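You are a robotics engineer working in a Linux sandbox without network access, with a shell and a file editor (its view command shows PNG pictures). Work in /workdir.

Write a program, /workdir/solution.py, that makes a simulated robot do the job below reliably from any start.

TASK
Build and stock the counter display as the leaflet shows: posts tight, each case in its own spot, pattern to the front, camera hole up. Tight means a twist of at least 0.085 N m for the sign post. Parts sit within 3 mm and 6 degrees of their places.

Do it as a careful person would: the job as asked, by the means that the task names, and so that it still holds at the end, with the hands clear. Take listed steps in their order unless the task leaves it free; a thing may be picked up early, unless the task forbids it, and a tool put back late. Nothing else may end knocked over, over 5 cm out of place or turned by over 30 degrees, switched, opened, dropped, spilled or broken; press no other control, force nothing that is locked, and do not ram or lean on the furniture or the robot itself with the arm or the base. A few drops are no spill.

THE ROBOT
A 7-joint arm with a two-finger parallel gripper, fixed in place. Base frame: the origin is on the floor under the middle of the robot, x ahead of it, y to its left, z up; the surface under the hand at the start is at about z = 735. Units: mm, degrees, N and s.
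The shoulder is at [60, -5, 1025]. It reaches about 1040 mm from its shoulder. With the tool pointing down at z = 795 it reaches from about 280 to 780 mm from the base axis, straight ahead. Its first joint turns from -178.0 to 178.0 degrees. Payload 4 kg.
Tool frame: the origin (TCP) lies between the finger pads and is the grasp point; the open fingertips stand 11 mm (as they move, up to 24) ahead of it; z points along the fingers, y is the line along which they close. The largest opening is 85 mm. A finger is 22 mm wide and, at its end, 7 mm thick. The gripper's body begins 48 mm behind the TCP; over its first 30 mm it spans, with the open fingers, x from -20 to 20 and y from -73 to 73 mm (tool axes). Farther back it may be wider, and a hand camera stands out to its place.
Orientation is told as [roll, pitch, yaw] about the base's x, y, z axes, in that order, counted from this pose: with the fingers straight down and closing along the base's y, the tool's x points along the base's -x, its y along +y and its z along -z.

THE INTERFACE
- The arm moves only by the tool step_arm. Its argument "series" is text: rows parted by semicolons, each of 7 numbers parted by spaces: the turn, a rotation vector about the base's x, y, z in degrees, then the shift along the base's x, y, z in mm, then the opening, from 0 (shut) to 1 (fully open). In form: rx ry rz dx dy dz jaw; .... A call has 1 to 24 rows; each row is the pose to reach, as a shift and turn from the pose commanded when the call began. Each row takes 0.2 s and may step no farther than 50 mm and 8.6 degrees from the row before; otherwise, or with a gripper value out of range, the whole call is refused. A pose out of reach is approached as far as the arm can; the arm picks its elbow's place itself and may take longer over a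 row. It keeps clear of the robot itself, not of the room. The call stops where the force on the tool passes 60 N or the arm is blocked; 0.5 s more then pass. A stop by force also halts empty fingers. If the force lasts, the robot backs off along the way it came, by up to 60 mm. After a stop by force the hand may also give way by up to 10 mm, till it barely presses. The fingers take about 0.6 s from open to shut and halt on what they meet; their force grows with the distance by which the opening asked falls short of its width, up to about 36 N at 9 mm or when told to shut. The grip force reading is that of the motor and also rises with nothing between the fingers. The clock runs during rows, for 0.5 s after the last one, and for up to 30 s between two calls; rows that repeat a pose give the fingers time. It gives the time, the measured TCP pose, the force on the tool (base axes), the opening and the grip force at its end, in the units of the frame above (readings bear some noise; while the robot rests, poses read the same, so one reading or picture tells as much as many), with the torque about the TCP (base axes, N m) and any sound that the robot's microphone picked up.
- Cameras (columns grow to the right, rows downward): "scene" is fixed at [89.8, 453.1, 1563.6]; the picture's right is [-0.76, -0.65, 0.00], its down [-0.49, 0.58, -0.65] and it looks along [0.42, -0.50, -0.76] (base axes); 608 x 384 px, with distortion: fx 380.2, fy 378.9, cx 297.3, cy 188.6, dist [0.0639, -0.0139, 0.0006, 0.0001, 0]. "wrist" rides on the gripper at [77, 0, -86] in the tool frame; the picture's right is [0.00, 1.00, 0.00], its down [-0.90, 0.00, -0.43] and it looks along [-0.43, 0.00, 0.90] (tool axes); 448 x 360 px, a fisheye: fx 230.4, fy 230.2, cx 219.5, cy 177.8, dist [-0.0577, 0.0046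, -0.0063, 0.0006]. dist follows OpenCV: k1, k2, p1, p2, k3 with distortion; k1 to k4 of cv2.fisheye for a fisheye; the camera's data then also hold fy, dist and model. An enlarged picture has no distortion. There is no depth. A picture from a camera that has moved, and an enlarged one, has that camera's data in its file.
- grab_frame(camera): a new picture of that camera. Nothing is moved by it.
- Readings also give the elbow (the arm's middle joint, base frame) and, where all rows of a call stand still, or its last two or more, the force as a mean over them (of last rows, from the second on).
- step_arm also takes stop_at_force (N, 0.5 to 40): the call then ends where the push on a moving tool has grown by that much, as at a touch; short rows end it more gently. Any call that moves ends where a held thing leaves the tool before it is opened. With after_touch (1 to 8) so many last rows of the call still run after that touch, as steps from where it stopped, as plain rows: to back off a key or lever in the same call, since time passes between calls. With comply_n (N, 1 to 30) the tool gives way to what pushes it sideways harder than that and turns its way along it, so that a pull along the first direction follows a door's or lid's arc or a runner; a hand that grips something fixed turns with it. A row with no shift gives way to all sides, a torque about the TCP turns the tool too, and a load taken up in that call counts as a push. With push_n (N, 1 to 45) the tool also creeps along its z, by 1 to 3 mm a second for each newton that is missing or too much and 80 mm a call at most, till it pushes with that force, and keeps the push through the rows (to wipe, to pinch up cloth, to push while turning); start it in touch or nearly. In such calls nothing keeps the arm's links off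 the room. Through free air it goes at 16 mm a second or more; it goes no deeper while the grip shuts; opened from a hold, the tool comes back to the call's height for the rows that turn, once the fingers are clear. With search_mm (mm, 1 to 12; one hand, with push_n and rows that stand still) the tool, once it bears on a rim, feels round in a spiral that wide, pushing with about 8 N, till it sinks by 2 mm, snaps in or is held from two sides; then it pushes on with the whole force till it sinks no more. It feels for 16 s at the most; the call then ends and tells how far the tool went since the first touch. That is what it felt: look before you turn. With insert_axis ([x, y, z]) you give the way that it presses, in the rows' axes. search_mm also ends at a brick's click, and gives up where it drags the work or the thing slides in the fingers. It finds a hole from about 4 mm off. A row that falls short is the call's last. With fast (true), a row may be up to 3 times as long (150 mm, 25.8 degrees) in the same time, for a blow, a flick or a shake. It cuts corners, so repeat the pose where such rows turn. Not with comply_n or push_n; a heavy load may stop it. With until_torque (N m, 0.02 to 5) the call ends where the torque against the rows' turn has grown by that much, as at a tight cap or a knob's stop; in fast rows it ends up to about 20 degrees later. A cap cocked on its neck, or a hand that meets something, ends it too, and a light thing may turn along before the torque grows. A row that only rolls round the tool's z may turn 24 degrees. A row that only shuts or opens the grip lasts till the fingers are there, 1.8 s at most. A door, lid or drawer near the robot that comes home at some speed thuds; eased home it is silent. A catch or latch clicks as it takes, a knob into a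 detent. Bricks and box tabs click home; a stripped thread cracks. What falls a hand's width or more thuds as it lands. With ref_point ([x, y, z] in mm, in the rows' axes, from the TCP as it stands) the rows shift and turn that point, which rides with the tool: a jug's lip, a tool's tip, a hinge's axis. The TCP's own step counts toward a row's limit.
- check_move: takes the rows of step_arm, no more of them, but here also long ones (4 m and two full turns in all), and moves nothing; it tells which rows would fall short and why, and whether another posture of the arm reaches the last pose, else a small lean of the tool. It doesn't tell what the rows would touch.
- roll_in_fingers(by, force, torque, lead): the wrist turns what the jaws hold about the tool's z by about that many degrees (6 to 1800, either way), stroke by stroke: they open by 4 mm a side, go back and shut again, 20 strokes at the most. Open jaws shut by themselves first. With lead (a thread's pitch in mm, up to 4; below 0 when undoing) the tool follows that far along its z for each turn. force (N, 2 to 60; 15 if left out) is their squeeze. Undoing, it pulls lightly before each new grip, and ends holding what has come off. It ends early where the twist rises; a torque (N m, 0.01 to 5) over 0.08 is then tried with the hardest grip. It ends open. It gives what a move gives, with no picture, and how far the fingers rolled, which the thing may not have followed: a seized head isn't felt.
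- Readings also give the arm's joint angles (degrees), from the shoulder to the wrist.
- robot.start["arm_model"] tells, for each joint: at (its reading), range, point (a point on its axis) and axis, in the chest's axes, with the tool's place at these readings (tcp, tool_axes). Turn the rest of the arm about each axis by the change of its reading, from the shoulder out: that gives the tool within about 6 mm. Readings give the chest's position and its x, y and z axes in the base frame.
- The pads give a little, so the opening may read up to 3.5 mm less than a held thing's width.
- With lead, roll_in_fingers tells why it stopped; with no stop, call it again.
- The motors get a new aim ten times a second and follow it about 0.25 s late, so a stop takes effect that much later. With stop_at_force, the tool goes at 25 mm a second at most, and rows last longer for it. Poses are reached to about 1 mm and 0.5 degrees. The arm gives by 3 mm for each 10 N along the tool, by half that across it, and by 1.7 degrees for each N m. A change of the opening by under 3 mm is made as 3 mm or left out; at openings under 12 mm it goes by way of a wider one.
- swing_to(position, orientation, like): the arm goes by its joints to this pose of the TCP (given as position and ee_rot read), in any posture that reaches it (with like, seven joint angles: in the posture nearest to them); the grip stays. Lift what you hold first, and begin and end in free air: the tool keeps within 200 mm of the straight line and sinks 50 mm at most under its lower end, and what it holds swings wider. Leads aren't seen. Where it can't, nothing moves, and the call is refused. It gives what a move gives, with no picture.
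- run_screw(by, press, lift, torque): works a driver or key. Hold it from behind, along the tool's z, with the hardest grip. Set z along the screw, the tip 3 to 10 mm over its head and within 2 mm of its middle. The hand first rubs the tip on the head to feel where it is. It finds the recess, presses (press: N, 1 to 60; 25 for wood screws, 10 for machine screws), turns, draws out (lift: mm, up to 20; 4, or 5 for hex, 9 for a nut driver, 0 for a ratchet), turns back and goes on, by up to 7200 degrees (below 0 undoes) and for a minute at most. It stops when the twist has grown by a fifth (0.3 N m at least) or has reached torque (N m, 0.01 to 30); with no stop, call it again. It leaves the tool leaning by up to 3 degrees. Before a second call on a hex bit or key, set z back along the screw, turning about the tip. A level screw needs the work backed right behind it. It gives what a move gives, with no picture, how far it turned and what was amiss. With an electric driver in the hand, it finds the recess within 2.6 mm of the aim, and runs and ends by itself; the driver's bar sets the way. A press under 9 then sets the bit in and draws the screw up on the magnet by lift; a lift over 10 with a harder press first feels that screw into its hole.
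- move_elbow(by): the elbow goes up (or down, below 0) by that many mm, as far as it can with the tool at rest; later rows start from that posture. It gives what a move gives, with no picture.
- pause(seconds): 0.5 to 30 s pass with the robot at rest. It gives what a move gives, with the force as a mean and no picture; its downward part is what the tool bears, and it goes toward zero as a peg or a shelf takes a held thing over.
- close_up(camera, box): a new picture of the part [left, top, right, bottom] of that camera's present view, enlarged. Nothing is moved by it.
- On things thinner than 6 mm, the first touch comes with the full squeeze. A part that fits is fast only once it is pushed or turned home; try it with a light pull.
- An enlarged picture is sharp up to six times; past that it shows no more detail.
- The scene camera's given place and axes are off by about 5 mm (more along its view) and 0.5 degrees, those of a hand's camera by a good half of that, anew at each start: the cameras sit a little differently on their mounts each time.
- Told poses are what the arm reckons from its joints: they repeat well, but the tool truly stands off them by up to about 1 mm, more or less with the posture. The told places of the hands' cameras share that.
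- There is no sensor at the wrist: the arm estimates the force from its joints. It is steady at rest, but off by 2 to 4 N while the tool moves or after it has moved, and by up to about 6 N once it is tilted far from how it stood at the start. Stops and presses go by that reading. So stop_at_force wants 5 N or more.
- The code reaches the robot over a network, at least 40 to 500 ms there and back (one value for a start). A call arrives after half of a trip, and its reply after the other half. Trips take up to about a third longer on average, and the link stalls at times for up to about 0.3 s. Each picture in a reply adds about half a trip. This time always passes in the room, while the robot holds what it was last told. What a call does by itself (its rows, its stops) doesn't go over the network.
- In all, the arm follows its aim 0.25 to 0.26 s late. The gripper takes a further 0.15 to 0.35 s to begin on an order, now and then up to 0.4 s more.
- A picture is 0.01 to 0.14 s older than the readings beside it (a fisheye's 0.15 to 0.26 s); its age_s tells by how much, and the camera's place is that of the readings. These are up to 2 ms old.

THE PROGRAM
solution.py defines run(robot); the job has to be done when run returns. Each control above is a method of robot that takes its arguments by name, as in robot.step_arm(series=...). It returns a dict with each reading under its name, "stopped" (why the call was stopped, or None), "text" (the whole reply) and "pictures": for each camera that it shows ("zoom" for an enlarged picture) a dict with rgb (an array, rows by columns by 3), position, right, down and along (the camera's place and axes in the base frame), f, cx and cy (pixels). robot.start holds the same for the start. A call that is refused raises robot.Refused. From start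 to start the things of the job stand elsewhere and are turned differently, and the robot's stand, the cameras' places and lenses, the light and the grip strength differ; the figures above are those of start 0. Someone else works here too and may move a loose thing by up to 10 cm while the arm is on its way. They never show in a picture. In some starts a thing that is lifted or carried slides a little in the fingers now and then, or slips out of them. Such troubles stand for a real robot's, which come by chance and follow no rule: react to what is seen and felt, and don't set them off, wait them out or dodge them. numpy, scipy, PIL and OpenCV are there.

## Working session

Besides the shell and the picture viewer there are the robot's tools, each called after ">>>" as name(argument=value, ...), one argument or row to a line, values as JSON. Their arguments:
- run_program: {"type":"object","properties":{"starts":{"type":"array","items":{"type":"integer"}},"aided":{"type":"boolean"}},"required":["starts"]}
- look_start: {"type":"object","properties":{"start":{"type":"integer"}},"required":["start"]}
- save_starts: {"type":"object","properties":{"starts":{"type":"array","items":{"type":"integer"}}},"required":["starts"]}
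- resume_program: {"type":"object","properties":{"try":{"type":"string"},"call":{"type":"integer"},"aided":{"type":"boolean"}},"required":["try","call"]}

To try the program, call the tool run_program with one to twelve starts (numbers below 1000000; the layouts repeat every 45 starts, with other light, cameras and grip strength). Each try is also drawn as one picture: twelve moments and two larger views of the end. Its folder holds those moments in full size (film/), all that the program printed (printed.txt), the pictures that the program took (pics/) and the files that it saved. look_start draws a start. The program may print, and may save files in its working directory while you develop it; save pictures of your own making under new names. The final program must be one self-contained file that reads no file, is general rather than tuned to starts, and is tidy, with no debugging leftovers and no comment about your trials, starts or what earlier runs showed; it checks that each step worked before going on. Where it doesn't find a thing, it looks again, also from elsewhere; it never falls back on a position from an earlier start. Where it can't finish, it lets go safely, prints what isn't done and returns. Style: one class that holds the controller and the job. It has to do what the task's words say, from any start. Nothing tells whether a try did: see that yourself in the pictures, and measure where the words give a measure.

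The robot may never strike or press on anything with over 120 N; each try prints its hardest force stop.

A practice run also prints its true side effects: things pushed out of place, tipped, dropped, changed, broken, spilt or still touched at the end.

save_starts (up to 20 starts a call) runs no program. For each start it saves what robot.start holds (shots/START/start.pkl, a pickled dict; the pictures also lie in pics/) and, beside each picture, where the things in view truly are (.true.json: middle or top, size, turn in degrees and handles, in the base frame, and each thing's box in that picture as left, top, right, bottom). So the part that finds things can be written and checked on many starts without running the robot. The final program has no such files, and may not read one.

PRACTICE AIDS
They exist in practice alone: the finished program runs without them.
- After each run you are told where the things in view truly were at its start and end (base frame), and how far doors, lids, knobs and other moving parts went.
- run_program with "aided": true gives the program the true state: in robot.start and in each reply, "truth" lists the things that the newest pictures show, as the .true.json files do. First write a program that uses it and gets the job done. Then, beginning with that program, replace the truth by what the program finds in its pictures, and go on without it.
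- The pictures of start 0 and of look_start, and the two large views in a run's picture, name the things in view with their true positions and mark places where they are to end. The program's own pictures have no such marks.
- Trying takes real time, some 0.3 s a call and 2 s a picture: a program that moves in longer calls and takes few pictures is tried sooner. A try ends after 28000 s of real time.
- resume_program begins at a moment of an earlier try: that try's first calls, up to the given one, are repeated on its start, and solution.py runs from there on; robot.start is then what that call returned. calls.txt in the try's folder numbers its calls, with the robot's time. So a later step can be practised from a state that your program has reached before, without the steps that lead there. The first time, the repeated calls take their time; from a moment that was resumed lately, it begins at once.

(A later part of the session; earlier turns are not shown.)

```bash
cd /workdir/dev/src; cat f_3act.py
```

```text
    # ------------------------------------------------------------ taking and setting down

    def candidates(self, step):
        """The known parts that would do for a step."""
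        taken = [other.part for other in self.steps if other is not step]
        return [part for part in self.parts if part.kind == step.kind and part.colour == step.colour
                and not any(part is other for other in taken)]

    def choose(self, step):
        """The part that is easiest to take for a step; it is searched for if none is known."""
        if not self.survey(lambda: bool(self.candidates(step))):
            step.part = self.new_part(step.kind, step.colour, self.seat(step))
            step.part.lost = True
            self.parts.append(step.part)
            raise RuntimeError('the part was not found')
        return min(self.candidates(step), key=lambda part: self.best_grip(step, part).cost
                   + 0.01 * norm((part.pose - self.seat(step))[:2, 3]) - 3 * HARD * (part is step.part))

    def close_up_of(self, part):
        return self.close_view(apply(part.pose, part.shape.corners), 16)

    def look_round(self, part):
        """Brings a part's stand and the loose parts near it up to date. Tells whether the part is still known."""
        view = self.wide_view()
        if part.carrier is not None and not self.measure(part.carrier, [view], STAND_SPREAD):
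            raise RuntimeError(f'the {part.carrier.kind} was not seen')
        self.find_loose(view, part.pose[:3, 3], 160)
        return any(part is other for other in self.parts)

    def clear_above(self, tool, least=0.0):
        """The pose raised by at least so much, and farther if the wide open hand needs it."""
        tools = pose(np.outer(np.arange(least, 330, 10), UP)) @ tool
        return tools[np.argmax(clearance(tools, hand_boxes(FULL_OPENING), self.obstacles()) > 8)]

    def fetch(self, step):
        """Takes the part for a step and lifts it clear. A loose part is measured from two sides first."""
        for _ in range(8):
            self.raise_elbow()
            part = self.choose(step)
            plan, views = self.best_grip(step, part), []
            if plan.cost > 3 * HARD:
                step.part, part.lost = part, True
                raise RuntimeError('the part cannot be gripped where it lies')
            above = self.clear_above(plan.tool @ pose(-(HANDLING[part.kind].depth + 55) * UP))
            if part.carrier is None:
                sides = np.array([self.clear_above(pose(above[:3, 1] * 60 * side) @ above) for side in SIDES])
                self.travel(sides[np.argmin(sides[:, 2, 3] + 100 * self.posture(sides)[1])])
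                views.append(self.close_up_of(part))
            self.travel(above)
            count = len(self.parts)
            if not self.look_round(part):
                if part is step.part and len(self.parts) < count:
                    self.parts.append(part)
                    part.lost = True
                    raise RuntimeError('the part is not where it was left')
                continue
            step.part = part
            views.insert(0, self.close_up_of(part))
            if part.pose[2, 2] < 0.9 and part.kind != 'post':
                self.refit(part, views, end_for_end(part.shape, [part.pose]), FALLEN_ROUNDS[1:])
            if not self.measure(part, views, SPREADS[part.kind], least=FAIR_FIT - 0.03 * (TRIES - step.tries)):
                part.lost = True
                raise RuntimeError('the part was not seen from close by')
            self.settle(part)
            expected, plan = plan.tool, self.best_grip(step, part)
            if norm((expected - plan.tool)[:3, 3]) < 30 and norm(turn_of(plan.tool @ inv(expected))) < 20:
                self.take(part, plan)
                if not plan.parks:
                    return
                self.park()
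        raise RuntimeError('the part could not be taken')

    def take(self, part, plan):
        rule = HANDLING[part.kind]
        self.misses.append(plan.tool)
        self.set_jaws(plan.width + 13)
        side = max(AXES @ part.pose[:3, :3].T, key=lambda normal: normal @ plan.tool[:3, 1])
        above = pose(unit(UP - side * side[2]) * (rule.depth + 6)) @ plan.tool
        self.move(raised(above, max(8.0, (self.tool - above)[2, 3] - 30)))
        self.trim(above)
        if self.sink(plan.tool, 3.0, 8) > 1.5:
            raise RuntimeError('the fingers met something')
        self.set_jaws(plan.width - rule.squeeze)
        if not plan.width - 4.5 < self.reading['grip_width'] < plan.width + plan.slack:
            raise RuntimeError('the fingers did not close on the part')
        self.held, self.width, part.carrier = part, max(plan.width, self.reading['grip_width']), None
        self.spare_place = plan.end @ inv(plan.hold) if plan.parks else part.pose
        self.parking, self.misses = plan.parks, []
        miss = inv(self.tool) @ part.pose @ plan.hold
        self.grip = pose(miss[:3, 3] * (1, 0, 1), turn_of(miss) * (0, 1, 0)) @ inv(plan.hold)
        self.move(raised(self.tool, 26 + rule.sag), 3.0)

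    def park(self):
        """Sets the held part down away from its seat."""
        part, place = self.held, self.spare_place
        self.travel(raised(place @ inv(self.grip), 26 + HANDLING[part.kind].sag))
        for nudge in NUDGES:
            part.pose = self.tool @ self.grip
            with suppress(RuntimeError):
                self.find_grip([self.close_up_of(part)])
            tool = pose((*nudge, 0)) @ place @ inv(self.grip)
            self.trim(raised(tool, 22))
            if self.sink(raised(tool, -2), 1.5, 6) < (8 if part.kind in ('case', 'card', 'sign') else 14):
                part.parked += 1
                self.let_go()
                return self.withdraw()
        raise RuntimeError('the part could not be set down')

    def find_grip(self, views):
        """Finds how the part sits in the fingers. The farther it seems to have slid, the better it has to fit."""
        part, rule = self.held, HANDLING[self.held.kind]
        known, pads = part.pose, self.tool @ pose((fingertip(self.width) - rule.depth / 2) * UP)
        tries = [(0, 0, (1, 0.3, 3, rule.wobble, 0.1, rule.wobble))]
        lever, down = apply(inv(pads) @ known, part.shape.corners.mean(0)), -pads[2, :3]
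        hanging = np.degrees(np.arctan2(down[0], down[2]) - np.arctan2(lever[0], lever[2]))
        tries += [(drop, swing, (2, 0.3, 3.5, max(rule.wobble, 1), 1.7, rule.wobble)) for drop, swing in SLIDES
                  if drop < rule.depth and min(hanging, -7) - 4 < swing < max(hanging, 7) + 4]
        best, best_share, bar = known, 0.0, 0.0
        for number, (drop, swing, spread) in enumerate(tries):
            part.pose = raised(pads @ pose(turn=(0, swing, 0)) @ inv(pads) @ known, -drop)
            change, share = self.fit(views, [part], spread, pads)
            slid = inv(pads) @ change @ part.pose @ inv(known) @ pads
            merit = share - 0.06 * (number > 0) - 0.005 * (norm(slid[:3, 3]) + norm(turn_of(slid)))
            if merit > bar:
                best, best_share, bar = change @ part.pose, share, merit
            if bar > 0.72:
                break
        if best_share < 0.5:
            raise RuntimeError('the part was not seen in the hand')
        part.pose, self.grip = best, inv(self.tool) @ best

    def look_at_hand(self, step, earlier=()):
        """Measures how the part sits in the fingers and, in the same pictures, the display. Gives the close-ups.

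        Earlier close-ups have the part in the same place before another background, and so tell the two apart.
        """
        part, rule = self.held, HANDLING[self.held.kind]
        part.pose = self.tool @ self.grip
        corners = apply(part.pose, part.shape.corners)
        views = [self.close_view(np.vstack([corners, apply(self.seat(step), ring(35, 0))]))]
        if rule.aside:
            feet = corners[part.shape.corners[:, 2] < 1]
            views.append(self.close_view(feet[np.argsort(apply(inv(self.tool), feet)[:, 0])[-2:]]))
        for view in earlier:
            carried = self.tool @ inv(view.tool)
            view.tool, view.camera, view.hand = self.tool, carried @ view.camera, moved(carried, view.hand)
        self.find_grip([*views, *earlier])
        self.look_at_display([self.wide_view(), views[0]])
        for on in step.on:
            seen = on.kind == 'post' or self.measure(on.part, views, (0.5, 0.5, 0.01, 0.01, 0.01, 0.5), search=False)
            if on.kind == 'holder' and not seen and not self.measure(on.part, views, SEATED):
                on.part.lost = True
                raise RuntimeError('the holder was not seen')
        return views

    def look_at_display(self, views):
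        self.shift(self.plinth, levelled(self.plinth.pose, self.deck) @ inv(self.plinth.pose))
        if not self.measure(self.plinth, views, STAND_SPREAD):
            raise RuntimeError('the plinth was not seen')

    def look_at_posts(self, posts):
        """Measures the tip of the post under the camera, which is far nearer to the hand than the plinth is."""
        tips = [apply(post.pose, ring(8, SHOULDER + 10)) for post in posts]
        view = self.close_view(max(tips, key=lambda tip: apply(inv(self.tool), tip)[0, 0]))
        change, share = self.fit([view], posts, (1.5, 1.5, 0.3, 0.01, 0.01, 0.01))
        for post in posts if share >= GOOD_FIT else ():
            self.shift(post, change)

    def astray(self, place):
        """How far any corner of the held part is from where it would be at a place."""
        return np.abs(apply(self.held.pose - place, self.held.shape.corners)).max()

    def line_up(self, step):
        """Brings the held part to a little above its seat and measures it. Gives the placing and the close-ups."""
        rule, views = HANDLING[step.kind], []
        for _ in range(4):
            placing = self.best_placing(step, self.held, inv(self.grip), self.width)[1]
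            waiting = pose((0, -rule.aside, 12 + rule.sag)) @ placing.enter
            self.travel(self.seat(step) @ waiting @ inv(self.grip))
            views = self.look_at_hand(step)
            if self.astray(self.seat(step) @ waiting) < 7:
                if step.kind == 'sign':
                    self.look_at_posts([on.part for on in step.on])
                return placing, views
        raise RuntimeError('the part would not line up')

    def insert(self, goal, depth):
        """Lowers the held part so deep into its seat, and tells if it went in. A case that jams is eased round."""
        left, play = self.sink(goal, 1.2, 6), min(0.6 * depth, HANDLING[self.held.kind].play)
        if self.held.kind == 'case' and play <= left < depth - 1:
            felt = self.send(np.zeros((2, 3)), np.zeros((2, 3)), push_n=6, search_mm=3, insert_axis=[0, 0, -1])
            left = (self.tool - goal)[2, 3] if 'sank' in (felt or '') else left
        return left < play

    def set_down(self, step):
        """Lowers the held part into its seat, a little to one side or another if it catches, and lets go."""
        for nudge in NUDGES:
            placing, views = self.line_up(step)
            enter, end = pose((*nudge, 2.5)) @ placing.enter, pose((*nudge, 0)) @ placing.end
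            self.move(raised(self.seat(step) @ enter @ inv(self.grip), 1.5))
            self.look_at_hand(step, views)
            if self.astray(self.seat(step) @ enter) > 7:
                continue
            self.trim(self.seat(step) @ enter @ inv(self.grip))
            if self.insert(self.seat(step) @ end @ inv(self.grip), (placing.enter - placing.end)[2, 3]):
                break
            self.move(raised(self.seat(step) @ enter @ inv(self.grip), 2), 2.0)
        else:
            raise RuntimeError('the part did not go in')
        self.let_go()
        step.part.pose, step.part.lost, step.turned = self.seat(step), True, 0.0
        step.part.carrier = self.plinth
        if step.kind != 'post':
            self.withdraw()
            self.inspect(step)

    def screw(self, step):
        """Lines the hand up with a post that stands on its stud, and turns the post until it is tight."""
        step.part.lost = True
        middle = apply(step.part.pose, (SHOULDER - HANDLING['post'].depth + 4 + fingertip(14)) * UP)
        tool = tool_pose((*middle, 0, 0, self.here()[5]))
        if norm(self.tool[:3, 3] - middle) > 8:
            self.travel(raised(tool, 70))
            self.set_jaws(30)
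        self.trim(tool)
        for _ in range(6):
            stop = self.command('roll_in_fingers', by=720, force=60, torque=TIGHT, lead=PITCH)
            step.turned += abs(self.reading['fingers rolled'])
            if stop and 'torque asked' not in stop:
                break
            if stop and (step.turned > 1000 or abs(self.reading['fingers rolled']) < 15):
                self.opening = self.reading['grip_width']
                self.withdraw()
                return self.inspect(step)
        raise RuntimeError('the post did not get tight')

    def let_go(self):
        self.held.pose = self.tool @ self.grip
        self.held = None
        self.set_jaws(self.width + LET_GO)

    def withdraw(self):
        """Rises until the hand is free, and opens it wide."""
        self.move(raised(self.tool, 22), 3.0)
        self.move(self.clear_above(self.tool, 25))
        self.set_jaws(FULL_OPENING)

    def sits(self, step):
        """Whether the foot of a step's part is in its seat, whichever way round it fits."""
        part, seat = step.part, self.seat(step)
        feet = part.shape.corners[part.shape.corners[:, 2] < 1]
        for turn in HANDLING[step.kind].turns:
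            turned = part.pose @ pose(turn=turn * UP)
            off = np.abs(apply(inv(seat) @ turned, feet) - feet)
            if off.max() < 7.0 and (off[:, 2].max() < 3.8 or step.kind == 'post'):
                part.pose, part.carrier = turned if off.max() < 3.8 and step.kind != 'post' else seat, self.plinth
                return True
        return False

    def inspect(self, step):
        """Looks whether a step's part sits in its seat: from where the hand is, and if in doubt from other sides."""
        part, used, views = step.part, [], []
        tipping = SPREADS[part.kind][3] if part.kind in ('case', 'card') else 0.0
        spreads = np.add(SEATED, (0, 0, 0, tipping, 0, 0)), np.maximum(SPREADS[part.kind], (2, 2, 5, 0, 0, 0))
        part.lost = True
        self.look_at_display([self.wide_view()])
        for repeat in range(3):
            if repeat:
                part.pose = self.seat(step)
                self.travel(self.vantage(apply(part.pose, part.shape.face[2] * UP), 220, used, subject=part))
            used.append(self.tool)
            views = [self.close_up_of(part), *views[:1]]
            if self.measure(part, views, *spreads) and self.sits(step):
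                part.lost = False
                return
        raise RuntimeError('the part does not sit right')

    def straighten(self, step):
        """A case tips forward in its holder. Rocking it back sets its foot to the front wall, and it stays upright."""
        case, seat = step.part, self.seat(step)
        if apply(inv(self.plinth.pose @ step.seat) @ case.pose, case.shape.face[2] / 2 * UP)[1] > -2.2:
            return
        opening, height = 36.0, case.shape.face[2] - 10
        tools = np.array([[seat @ pose((0, face - 11, height + fingertip(opening)), yaw * UP) @ DOWN
                           for yaw in (90, 270)] for face in (-23, 8)])
        costs = sum(self.difficulty(pair, opening, case) for pair in tools)
        costs += 0.01 * np.abs(self.posture(tools[0])[0][:, 6] - self.reading['joint angles'][6])
        free, pushed = tools[:, costs.argmin()]
        self.set_jaws(opening)
        self.travel(raised(free, 25))
        self.trim(free)
        self.move(pushed, 2.5)
        self.move(free, 2.0)
        case.pose = seat @ pose((0, -0.8, 0), (1, 0, 0))
        self.withdraw()
        self.inspect(step)
```

```bash
cd /workdir/dev/src; cat f_4job.py main_final.py main_all.py harness.py; cat ../mk.sh
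```

```text
    # ------------------------------------------------------------ the whole job

    def install(self, step):
        """Does one step of the leaflet, or what is left of it."""
        if step.part is None or step.part.carrier is not self.plinth:
            if self.held is None:
                self.fetch(step)
            self.set_down(step)
        if step.kind == 'post':
            self.screw(step)
        if step.kind == 'case':
            self.straighten(step)
        step.done = True

    def recover(self, trouble):
        """Gets the hand free after something has gone wrong, and finds the stand that may have been moved."""
        if self.held is None:
            self.set_jaws(self.reading['grip_width'] + LET_GO)
            self.withdraw()
        else:
            self.move(raised(self.tool, 15), 3.0)
        self.raise_elbow()
        for stand in (self.plinth, self.tray, self.rack):
            if stand is not None and (stand.kind in trouble or stand is self.plinth and 'tight' in trouble):
                self.find_again(stand)

    def attempt(self, step, action, stake=1):
        """Runs an action for a step, at the cost of some of the step's tries if it goes wrong."""
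        try:
            action(step)
        except RuntimeError as trouble:
            print(f'{step.kind}: {trouble}')
            step.tries -= stake
            with suppress(RuntimeError):
                self.recover(str(trouble))

    def track_down(self, step):
        """Finds a step's lost part. If it is not in its seat, it may have upset others as it fell."""
        self.find_lost(step.part)
        if not self.sits(step):
            step.done, self.upset = False, True

    def check(self, step):
        top = apply(step.part.pose, step.part.shape.face[2] * UP)
        self.travel(self.vantage(top, 200, subject=step.part))
        self.inspect(step)
        if step.kind == 'case':
            self.straighten(step)

    def review(self):
        """Looks again at each part on the display, but for those that are vouched for by a part which they carry."""
        self.upset, self.reviewed = False, True
        for step in reversed(self.steps):
            if step.done and not any(on is step for other in self.steps if other.done for on in other.on):
                self.attempt(step, self.check)

    def put_back(self):
        """Lets go of a part that cannot be fitted, where it was taken from."""
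        with suppress(RuntimeError):
            self.park()
        if self.held is not None:
            with suppress(RuntimeError):
                self.sink(raised(self.tool, -400), 20.0, 6)
                self.let_go()
                self.withdraw()

    def work(self):
        """Does the steps in their order. Lost parts are tracked down first, and the display is reviewed last."""
        while True:
            open_steps = [step for step in self.steps if step.tries > 0]
            lost = [step for step in open_steps if step.part is not None and step.part.lost]
            ready = [step for step in open_steps if not step.done and all(on.done and not on.part.lost for on in step.on)]
            if lost:
                self.attempt(lost[0], self.track_down, 3)
            elif self.held is not None and (self.parking or not ready or ready[0].part is not self.held):
                self.put_back()
                if self.held is not None:
                    return
            elif ready and not self.upset:
                self.attempt(ready[0], self.install)
                self.reviewed = False
            elif self.upset or not self.reviewed:
                self.review()
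            else:
                return

    def build(self):
        """Does the whole job, takes the hand away and tells what is not done."""
        try:
            self.start_up()
            self.survey(self.complete)
            self.work()
        except RuntimeError as trouble:
            print(trouble)
        with suppress(RuntimeError):
            self.withdraw()
        undone = [f'step {number} ({step.kind})' for number, step in enumerate(self.steps, 1)
                  if not step.done or step.part.lost]
        print('Not done: ' + ', '.join(undone) if undone else 'The display is built and stocked.')


def run(robot):
    DisplayBuilder(robot).build()


def run(robot):
    b = Dev(Counted(robot)); b.draw = False
    b.steps = b.steps[:LAST]
    try: b.build()
    except Exception as e:
        say('crashed at call', b.robot.n, repr(e)); print(traceback.format_exc())
    b.save()
    say('not done:', [k for k, s in enumerate(b.steps) if not s.done or s.part.lost], 'calls', b.robot.n)


# ================================================================ development harness
import os, pickle, time, json, traceback
np.set_printoptions(precision=2, suppress=True, linewidth=200)


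class Counted:
    def __init__(self, robot, n=0):
        self._r, self.n, self.start, self.Refused = robot, n, robot.start, robot.Refused
        self.truth = robot.start.get('truth')

    def __getattr__(self, name):
        def call(**k):
            self.n += 1
            try: r = getattr(self._r, name)(**k)
            except self.Refused as e:
                self.n -= 1; print('   refused', name, e, {a: b for a, b in k.items() if a != 'series'}); raise
            with open('moves.txt', 'a') as f: say(self.n, name, r.get('clock'), r.get('position'), r.get('ee_rot'), r.get('contact_force'), r.get('grip_width'), r.get('joint angles'), (k.get('series') or '').split(';')[-1], len((k.get('series') or '').split(';')), file=f)
            if name == 'roll_in_fingers': print('   [%d] rolled' % self.n, r.get('fingers rolled'), r.get('grip_force'))
            if r.get('truth'): self.truth = r['truth']
            if r.get('stopped'): print('   [%d] %s stopped: %s' % (self.n, name, r['stopped']), r.get('position'), r.get('contact_force'))
            if 'left the' in (r.get('stopped') or ''): NOTES.append('[%d] LEFT' % self.n)
            if 'sound' in r.get('text', ''): print('   [%d]' % self.n, [l for l in r['text'].split('\n') if 'sound' in l])
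            return r
        return call


def six(T):
    return np.r_[T[:3, 3], turn_of(T)]


def overlay(self, view, members, change, name):
    im = cv2.resize(np.clip(view.image, 0, 255).astype(np.uint8)[:, :, ::-1], None, fx=2, fy=2, interpolation=cv2.INTER_CUBIC)
    P, T, _, _ = self.outline(view, members, change)
    if len(P) > 3:
        off, _, trust, gates = nearest_edges(view, P, T, 0.5, None)
        for u, ok in zip(project(view, P), (trust > 0) & (np.abs(off) < 0.8 * gates)):
            cv2.circle(im, tuple(int(round(((a + .5) * 2 - .5) * 16)) for a in u), 14, (0, 255, 0) if ok else (0, 0, 255), -1, cv2.LINE_AA, 4)
    os.makedirs('ov', exist_ok=True)
    cv2.imwrite('ov/' + name + '.jpg', im)


class Dev(DisplayBuilder):
    draw = True
    nfit = 0

    def fit(self, views, members, spread, about=None, search=True):
        f = members[0].pose if about is None else about
        change, share = super().fit(views, members, spread, about, search)
        if about is not None and spread[0] > 1 and (members[0] is self.held or spread[0] > 1.5): return change, share
        self.nfit += 1
        n = getattr(self.robot, 'n', 0)
        print('   [%d] fit#%d %s%s %.2f d=%s -> %s' % (n, self.nfit, members[0].kind, '+' * (len(members) > 1), share, six(inv(f) @ change @ f), six(change @ members[0].pose)))
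        if self.draw:
            os.makedirs('fits', exist_ok=True)
            index = lambda q: next((i for i, p in enumerate(self.parts) if p is q), None)
            strip = lambda p: dict(kind=p.kind, colour=p.colour, pose=p.pose.copy())
            pickle.dump(dict(parts=[strip(p) for p in self.parts if not any(p is m for m in members)], members=[strip(m) for m in members], keep_out=self.keep_out, spread=spread, frame=f, search=search, change=change, share=share, held=members[0] is self.held,
                             views=[{a: b for a, b in v.__dict__.items() if a not in ('image', 'maps')} for v in views]), open('fits/%03d_%d_%s.pkl' % (n, self.nfit, members[0].kind), 'wb'))
            for k, v in enumerate(views): overlay(self, v, members, change, '%03d_%d_%s%d' % (n, self.nfit, members[0].kind, k))
        return change, share

    def as_view(self, picture):
        v = super().as_view(picture); v.call = getattr(self.robot, 'n', 0)
        return v

    def look_at_hand(self, step, earlier=()):
        before = self.grip
        views = super().look_at_hand(step, earlier)
        d = six(self.grip @ inv(before)); d[:3] = (inv(before) @ np.r_[0, 0, 0, 1] - inv(self.grip) @ np.r_[0, 0, 0, 1])[:3]
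        if norm(d[:3]) > 3 or norm(d[3:]) > 3: note(self, 'slid %s' % d.round(1))
        return views

    def take(self, part, plan):
        print('  take', part.kind, part.colour, 'hold', coordinates(plan.hold, 0), 'cost %.1f' % plan.cost, 'parks' * plan.parks, 'tool', coordinates(plan.tool, 0), 'j', self.posture(plan.tool))
        if plan.parks or plan.cost > 80: note(self, 'cost %d' % plan.cost + ' parks' * plan.parks)
        super().take(part, plan)
        print('  taken width', self.reading['grip_width'], 'force', self.reading['contact_force'], self.reading['joint angles'])

    def line_up(self, step):
        p, views = super().line_up(step)
        print('  lined up', step.kind, 'end', six(p.end), 'grip', coordinates(inv(self.grip), 0), self.reading['joint angles'])
        return p, views

    def inspect(self, step):
        try: super().inspect(step)
        finally: print('  inspected', step.kind, six(inv(self.seat(step)) @ step.part.pose), 'on plinth', six(inv(self.plinth.pose) @ step.part.pose))

    def sink(self, goal, pace, force):
        left = super().sink(goal, pace, force)
        if left > 3 + 5.5 * (self.held is not None and self.held.kind == 'post'): note(self, 'caught %.0f' % left)
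        print('  sank, left %.1f' % left, 'F', self.reading['contact_force'])
        return left

    def insert(self, goal, depth):
        n = self.robot.n; ok = super().insert(goal, depth)
        if self.robot.n > n + 1: note(self, 'search>%.0f' % (self.tool - goal)[2, 3] + 'ok' * bool(ok))
        return ok

    def let_go(self):
        print('  let go at', six(inv(self.plinth.pose) @ self.tool @ self.grip), 'F', self.reading['contact_force'])
        super().let_go()

    drops = {}
    sends = 0

    def send(self, shifts, turns, **options):
        self.sends = self.sends + 1 if self.held is not None else 0
        k = next((k for k, s in enumerate(self.steps) if s.part is self.held), None) if self.held is not None else None
        if k in self.drops and self.sends == self.drops[k][0]:
            cut = max(1, int(len(shifts) * self.drops.pop(k)[1]))
            wide = min(85, self.width + 14) / 85
            rows = [(*turn, *shift, self.opening / 85 if i < cut - 2 else wide) for i, (shift, turn) in enumerate(zip(shifts[:cut + 1], turns[:cut + 1]))]
            rows = rows[:16] + [(*rows[:16][-1][:6], wide)] * 7
            self.robot.step_arm(series=';'.join(' '.join(f'{v:.3f}' for v in row) for row in rows[:24]))
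            note(self, 'DROP')
            return super().send(np.zeros((4, 3)), np.zeros((4, 3)))
        return super().send(shifts, turns, **options)

    def find_lost(self, part):
        self.save()
        super().find_lost(part)
        note(self, 'found %s up %s' % ((inv(self.plinth.pose) @ part.pose)[:3, 3].round(), part.pose[2, :3].round(2)))

    def command(self, name, **arguments):
        if name == 'swing_to' and self.plinth is not None: note(self, 'swing %s' % self.reading['joint angles'][1:5])
        return super().command(name, **arguments)

    def find_ends(self, post):
        self.save()
        return super().find_ends(post)

    def attempt(self, step, action, stake=1):
        k = next(k for k, s in enumerate(self.steps) if s is step)
        print('=== step', k, step.kind, step.colour, action.__name__)
        super().attempt(step, action, stake)
        if action.__name__ == 'install': self.save()
        if NOTES: say(k, step.kind, *NOTES); NOTES.clear()

    def work(self):
        self.save(); self.draw = True
        P = inv(self.plinth.pose)
        print('mount', six(self.mount_error), 'plinth', six(self.plinth.pose))
        print(self.complete(), self.robot.n, ' '.join('%s%s(%d,%d,%d|%.2f)' % (p.kind[:3], (p.colour or ' ')[0] * (p.kind == 'case'), *(P @ p.pose)[:3, 3], p.share) for p in self.parts))
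        if not self.complete(): say('survey incomplete')
        rng = np.random.default_rng(int(abs(self.plinth.pose[0, 3]) * 1000))
        self.drops = {int(rng.choice(ks)): (int(rng.integers(*SENDS)), rng.uniform(0.3, 0.9)) for ks in GROUPS}
        super().work()

    def save(self):
        d = {k: v for k, v in self.__dict__.items() if k != 'robot'}
        d['reading'] = {k: v for k, v in d['reading'].items() if k != 'pictures'}
        os.makedirs('st', exist_ok=True)
        pickle.dump(d, open('st/%d.pkl' % self.robot.n, 'wb'))
        print('== saved at call', self.robot.n, 'clock', self.reading['clock'], 'real %.0f' % (time.time() - T0), flush=True)

    @classmethod
    def restore(cls, robot, path):
        self = cls.__new__(cls)
        self.__dict__.update(pickle.load(open(path, 'rb')))
        self.robot = robot
        for p in self.parts: p.shape = SHAPES[p.kind]
        for p in self.parts: p.lost = getattr(p, 'lost', False); p.parked = getattr(p, 'parked', False)
        return self


NOTES, GROUPS, SENDS, LAST = [], [], (2, 4), 99


def note(b, text):
    NOTES.append('[%d] %s' % (b.robot.n, text)); print('  NOTE', text)


T0 = time.time()
import builtins
say = builtins.print


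def print(*a, **k):
    with open('log.txt', 'a') as f: say(*a, file=f)
    if len(a) == 1 and isinstance(a[0], str) and a[0].split(':')[0] in HANDLING: NOTES.append(a[0][:70])
#!/bin/sh
# usage: mk.sh main.py  -> solution.py
cd /workdir/dev/src
cat a_geom.py b_shapes.py c_vision.py d_job.py e_class.py f_*.py harness.py > ../lib.py 2>/dev/null
[ -n "$1" ] && cat ../lib.py $1 > /workdir/solution.py
python -c "import ast;ast.parse(open('/workdir/solution.py').read())"
```

```bash
cd /workdir/dev/src; tail -n 12 d_job.py; sed -n 1,125p e_class.py; cat ../sub.py ../off.py ../lg.sh
```

```text
NUDGES = [(0, 0), (0, 0), (0, 0.8), (0, -0.8), (1.2, 0), (-1.2, 0), (0, 1.6), (0, -1.6), (2.5, 0), (-2.5, 0)]
PARKING = range(-240, 241, 60), (-140, -180)
# How far a held part may have slid down and swung, the likeliest first.
SLIDES = sorted(product(range(0, 29, 7), both_ways(3, 6, 10, 14, 18, 22, 26, 30)),
                key=lambda slide: slide[0] + 2 * abs(slide[1]))
HARD = 150.0
STEADY = 100.0
SURVEY_LEVEL = 1100.0
LOOK_LEANS = [(0, 0)] + [lean for by in (15, -15, 30, -30) for lean in ((by, 0), (0, by))]
GOOD_FIT, FAIR_FIT, SURE_FIT, CLEAR_FIT = 0.6, 0.68, 0.76, 0.82


class DisplayBuilder:
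    """The controller and the job. A step that goes wrong raises RuntimeError and is tried again."""

    def __init__(self, robot):
        self.robot = robot
        self.reading = robot.start
        self.opening = FULL_OPENING
        self.steps = leaflet()
        self.parts = []
        self.plinth = self.tray = self.rack = self.held = None
        self.deck = MAT + 18
        self.grip = self.spare_place = np.eye(4)
        self.width = 0.0
        self.misses = []
        self.upset = self.reviewed = self.parking = False
        self.keep_out = [box((-1500, -1500, 0), (1500, 1500, MAT))]
        points = np.array(robot.start['arm_model']['point'])
        self.shoulder = robot.start['chest position'] + np.r_[points[0, :2], points[1, 2]] @ robot.start['chest axes']
        self.keep_out.append(box(self.shoulder - (50, 50, 400), self.shoulder + 50))
        self.mount_error = np.eye(4)
        self.lens = self.as_view(robot.start['pictures']['wrist'])
        self.mount = inv(self.tool) @ self.lens.camera

    # ------------------------------------------------------------ the arm

    @property
    def tool(self):
        turn = Rotation.from_euler('xyz', self.reading['ee_rot'], degrees=True).as_rotvec(degrees=True)
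        return pose(self.reading['position'], turn) @ DOWN

    def bearing(self, points):
        offset = points - self.shoulder
        return np.degrees(np.arctan2(offset[..., 1], offset[..., 0]))

    def posture(self, tools):
        """Joint angles with the elbow up, and the strain: 0 for an easy pose, over 1 for one out of reach."""
        pointing = tools[..., :3, 2]
        wrist = tools[..., :3, 3] - WRIST * pointing
        line, reach = unit(wrist - self.shoulder), norm(wrist - self.shoulder, axis=-1, keepdims=True)
        out = np.clip((UPPER_ARM ** 2 - FOREARM ** 2 + reach ** 2) / (2 * reach), -UPPER_ARM, UPPER_ARM)
        upper = out * line + np.sqrt(UPPER_ARM ** 2 - out ** 2) * unit(UP - line * line[..., 2:])
        fore = wrist - self.shoulder - upper
        bend = angle(fore, pointing)
        roll = np.degrees(np.arctan2(dot(fore, tools[..., :3, 1]), dot(fore, tools[..., :3, 0])))
        pitch = angle(upper, UP) * np.sign(dot(upper[..., :2], line[..., :2]))
        joints = np.stack([self.bearing(wrist), pitch, 0 * bend, angle(upper, fore), 0 * bend, bend, roll], -1)
        reach = reach[..., 0]
        twist = angle(np.cross(fore, pointing), np.cross(upper, fore)) * (bend > 12)
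        strain = np.max([(258 - reach) / 20, (reach - 700) / 28, (bend - 104) / 10, (np.abs(roll) - 155) / 18,
                         (twist - 70) / 115], 0)
        return joints, np.maximum(strain, 0)

    def unwound(self, tool, roll=None):
        """A tool pose's coordinates, with the yaw counted as the last joint has to turn for it."""
        joints = self.posture(tool)[0]
        return coordinates(tool, joints[0] + 180 + (joints[6] if roll is None else roll))

    def here(self):
        return self.unwound(self.tool, self.reading['joint angles'][6])

    def command(self, name, **arguments):
        try:
            self.reading = getattr(self.robot, name)(**arguments)
        except self.robot.Refused as refusal:
            raise RuntimeError(f'{name} was refused: {refusal}') from None
        if self.held is not None:
            self.check_grip()
        return self.reading['stopped']

    def check_grip(self):
        """Tells by the opening if the held part has slipped out, or if a post now hangs by its thin end."""
        width = self.reading['grip_width']
        if width < self.opening + 0.8 or 'left the tool' in (self.reading['stopped'] or ''):
            self.held.pose, self.held.lost = self.tool @ self.grip, True
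            self.held = None
            raise RuntimeError('the part slipped out')
        if self.held.kind == 'post' and width < self.width - 5:
            tip = apply(inv(self.grip), fingertip(width) * UP)
            self.grip, self.width = self.grip @ pose((tip[2] - SHOULDER - 2) * UP), width
            raise RuntimeError('the part slid down')

    def send(self, shifts, turns, **options):
        rows = [(*turn, *shift, self.opening / FULL_OPENING) for shift, turn in zip(shifts, turns)]
        return self.command('step_arm', series=';'.join(' '.join(f'{v:.3f}' for v in row) for row in rows), **options)

    def follow(self, start, goal, pace, **options):
        """Goes straight from one set of coordinates to another, at about pace mm a row. Tells what stopped it."""
        rows = max(norm((goal - start)[:3]) / pace, norm((goal - start)[3:]) / min(5.0, 0.4 * pace))
        legs = int(rows / 21) + 1
        share = np.linspace(0, 1, int(rows / legs) + 2)
        if not options:
            share = share ** 2 * (3 - 2 * share)
        for leg in range(legs):
            tools = tool_pose(start + np.outer((leg + np.r_[share, 1, 1]) / legs, goal - start))
            stop = self.send(tools[1:, :3, 3] - tools[0, :3, 3], turn_of(tools[1:] @ inv(tools[0])), **options)
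            if stop:
                return stop
        return None

    def slide(self, goal, pace=8.0, **options):
        """A short straight move. Tells what stopped it."""
        start = self.here()
        return self.follow(start, coordinates(goal, start[5]), pace, **options)

    def move(self, goal, pace=8.0):
        """A short straight move that nothing should stop."""
        stop = self.slide(goal, pace)
        if stop:
            raise RuntimeError(f'a move was stopped: {stop}')

    def rise_to(self, level):
        if self.tool[2, 3] < level - 10:
            self.move(raised(self.tool, level - self.tool[2, 3]), 25.0)

    def trim(self, goal):
        """Comes down to a pose, always by the same run-up, until the lag of the joints is allowed for."""
        point = (0, 0, 0) if self.held is None else self.grip[:3, 3]
        aside = unit(np.cross(UP, goal[:3, 3] - self.shoulder))
        run_up = np.outer((1.5, 1.5, 0, 0, 0, 0, 0, 0), aside) + np.outer((8, 8, 7, 5, 3, 1.5, 0, 0), UP)
        self.move(raised(goal, 8))
        for repeat in range(9):
            yaw = turn_of(goal @ inv(self.tool))[2]
            askew = self.held is not None and abs(yaw) > 0.08 + 0.03 * repeat
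            turns = np.outer(yaw + np.array((1, 1, 0.5, 0, 0, 0, 0, 0)), UP) * askew
            miss = apply(goal, point) - self.tool[:3, 3] - (pose(turn=turns[-1]) @ self.tool)[:3, :3] @ point
def sub(p, *pairs):
    p = '/workdir/dev/src/' + p
    s=open(p).read()
    for a,b in zip(pairs[::2],pairs[1::2]):
        assert s.count(a)==1,(p,a,s.count(a))
        s=s.replace(a,b)
    open(p,'w').write(s)

def cut(p, start, end, new):
    p='/workdir/dev/src/'+p; s=open(p).read(); i=s.index(start); j=s.index(end,i) if end else len(s)
    open(p,'w').write(s[:i]+new+s[j:])
import sys, json, glob, pickle, os
sys.path.insert(0, '/workdir/dev')
import lib
from lib import *
import builtins
print = builtins.print
lib.print = builtins.print
class NoRobot:
    n = 0
def load(path):
    b = Dev.restore(NoRobot(), path); b.draw = False
    return b
def pic(path):
    d = json.load(open(path.replace('.png', '.json')))
    d['rgb'] = cv2.imread(path)[:, :, ::-1]
    return d
def view_of(b, path, width=85.0, wide=None):
    d = pic(path)
    v = b.as_view(d)
    if wide: tool = b.as_view(pic(wide)).told @ inv(b.mount)
    else: tool = v.told @ inv(b.mount)
    v.tool = tool
    v.hand = moved(tool, hand_boxes(width))
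    return v
def draw(b, v, members, change=np.eye(4), scale=2):
    im = cv2.resize(np.clip(v.image, 0, 255).astype(np.uint8)[:, :, ::-1], None, fx=scale, fy=scale, interpolation=cv2.INTER_CUBIC)
    P, T, _, _ = b.outline(v, members, change)
    if len(P) < 3: return im
    off, _, trust, gates = nearest_edges(v, P, T, 0.5, None)
    for u, ok in zip(project(v, P), (trust > 0) & (np.abs(off) < 0.8 * gates)):
        cv2.circle(im, tuple(int(round(((a + .5) * scale - .5) * 16)) for a in u), 14, (0, 255, 0) if ok else (0, 0, 255), -1, cv2.LINE_AA, 4)
    return im
def pic_of(run, call):
    d = '/workdir/runs/' + run
    looks = [int(l.split()[0]) for l in open(d + '/calls.txt') if 'close_up' in l or 'grab_frame' in l]
    files = sorted((f for f in glob.glob(d + '/pics/*.png') if not os.path.basename(f).startswith('000')), key=lambda f: int(os.path.basename(f).split('_')[0]))
    return files[looks.index(call)]
def quiet():
    lib.print = lambda *a, **k: None
def load_fit(path):
    """-> builder, views, members, record"""
    d = pickle.load(open(path, 'rb')); run = path.split('/')[-3]
    b = DisplayBuilder.__new__(DisplayBuilder); b.keep_out = d['keep_out']
    members = [b.new_part(p['kind'], p['colour'], p['pose']) for p in d['members']]
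    b.parts = [b.new_part(p['kind'], p['colour'], p['pose']) for p in d['parts']] + members
    views = []
    for v in d['views']:
        v = SimpleNamespace(**v, maps={})
        v.image = cv2.GaussianBlur(np.asarray(cv2.imread(pic_of(run, v.call))[:, :, ::-1], np.float32), (0, 0), 0.7); views.append(v)
    return b, views, members, d
def last_state(run, upto=1e9):
    fs = [f for f in glob.glob(f'/workdir/runs/{run}/st/*.pkl') if int(os.path.basename(f)[:-4]) <= upto]
    return load(max(fs, key=lambda f: int(os.path.basename(f)[:-4])))
#!/bin/sh
# usage: lg.sh run [grep -v pattern]
sed 's/np.float64//; s/; the commanded pose.*got//; s/the force on the tool changed by as much as was asked/FORCE/; s/  */ /g; s/ j (array.*//' /workdir/runs/$1/log.txt | cut -c1-190 | grep -v "^ File\|^ [a-z~^]*[.(=]\|^ *~\|^Traceback\|saved at\|^$" | grep -v "${2:-XXXX}"
```

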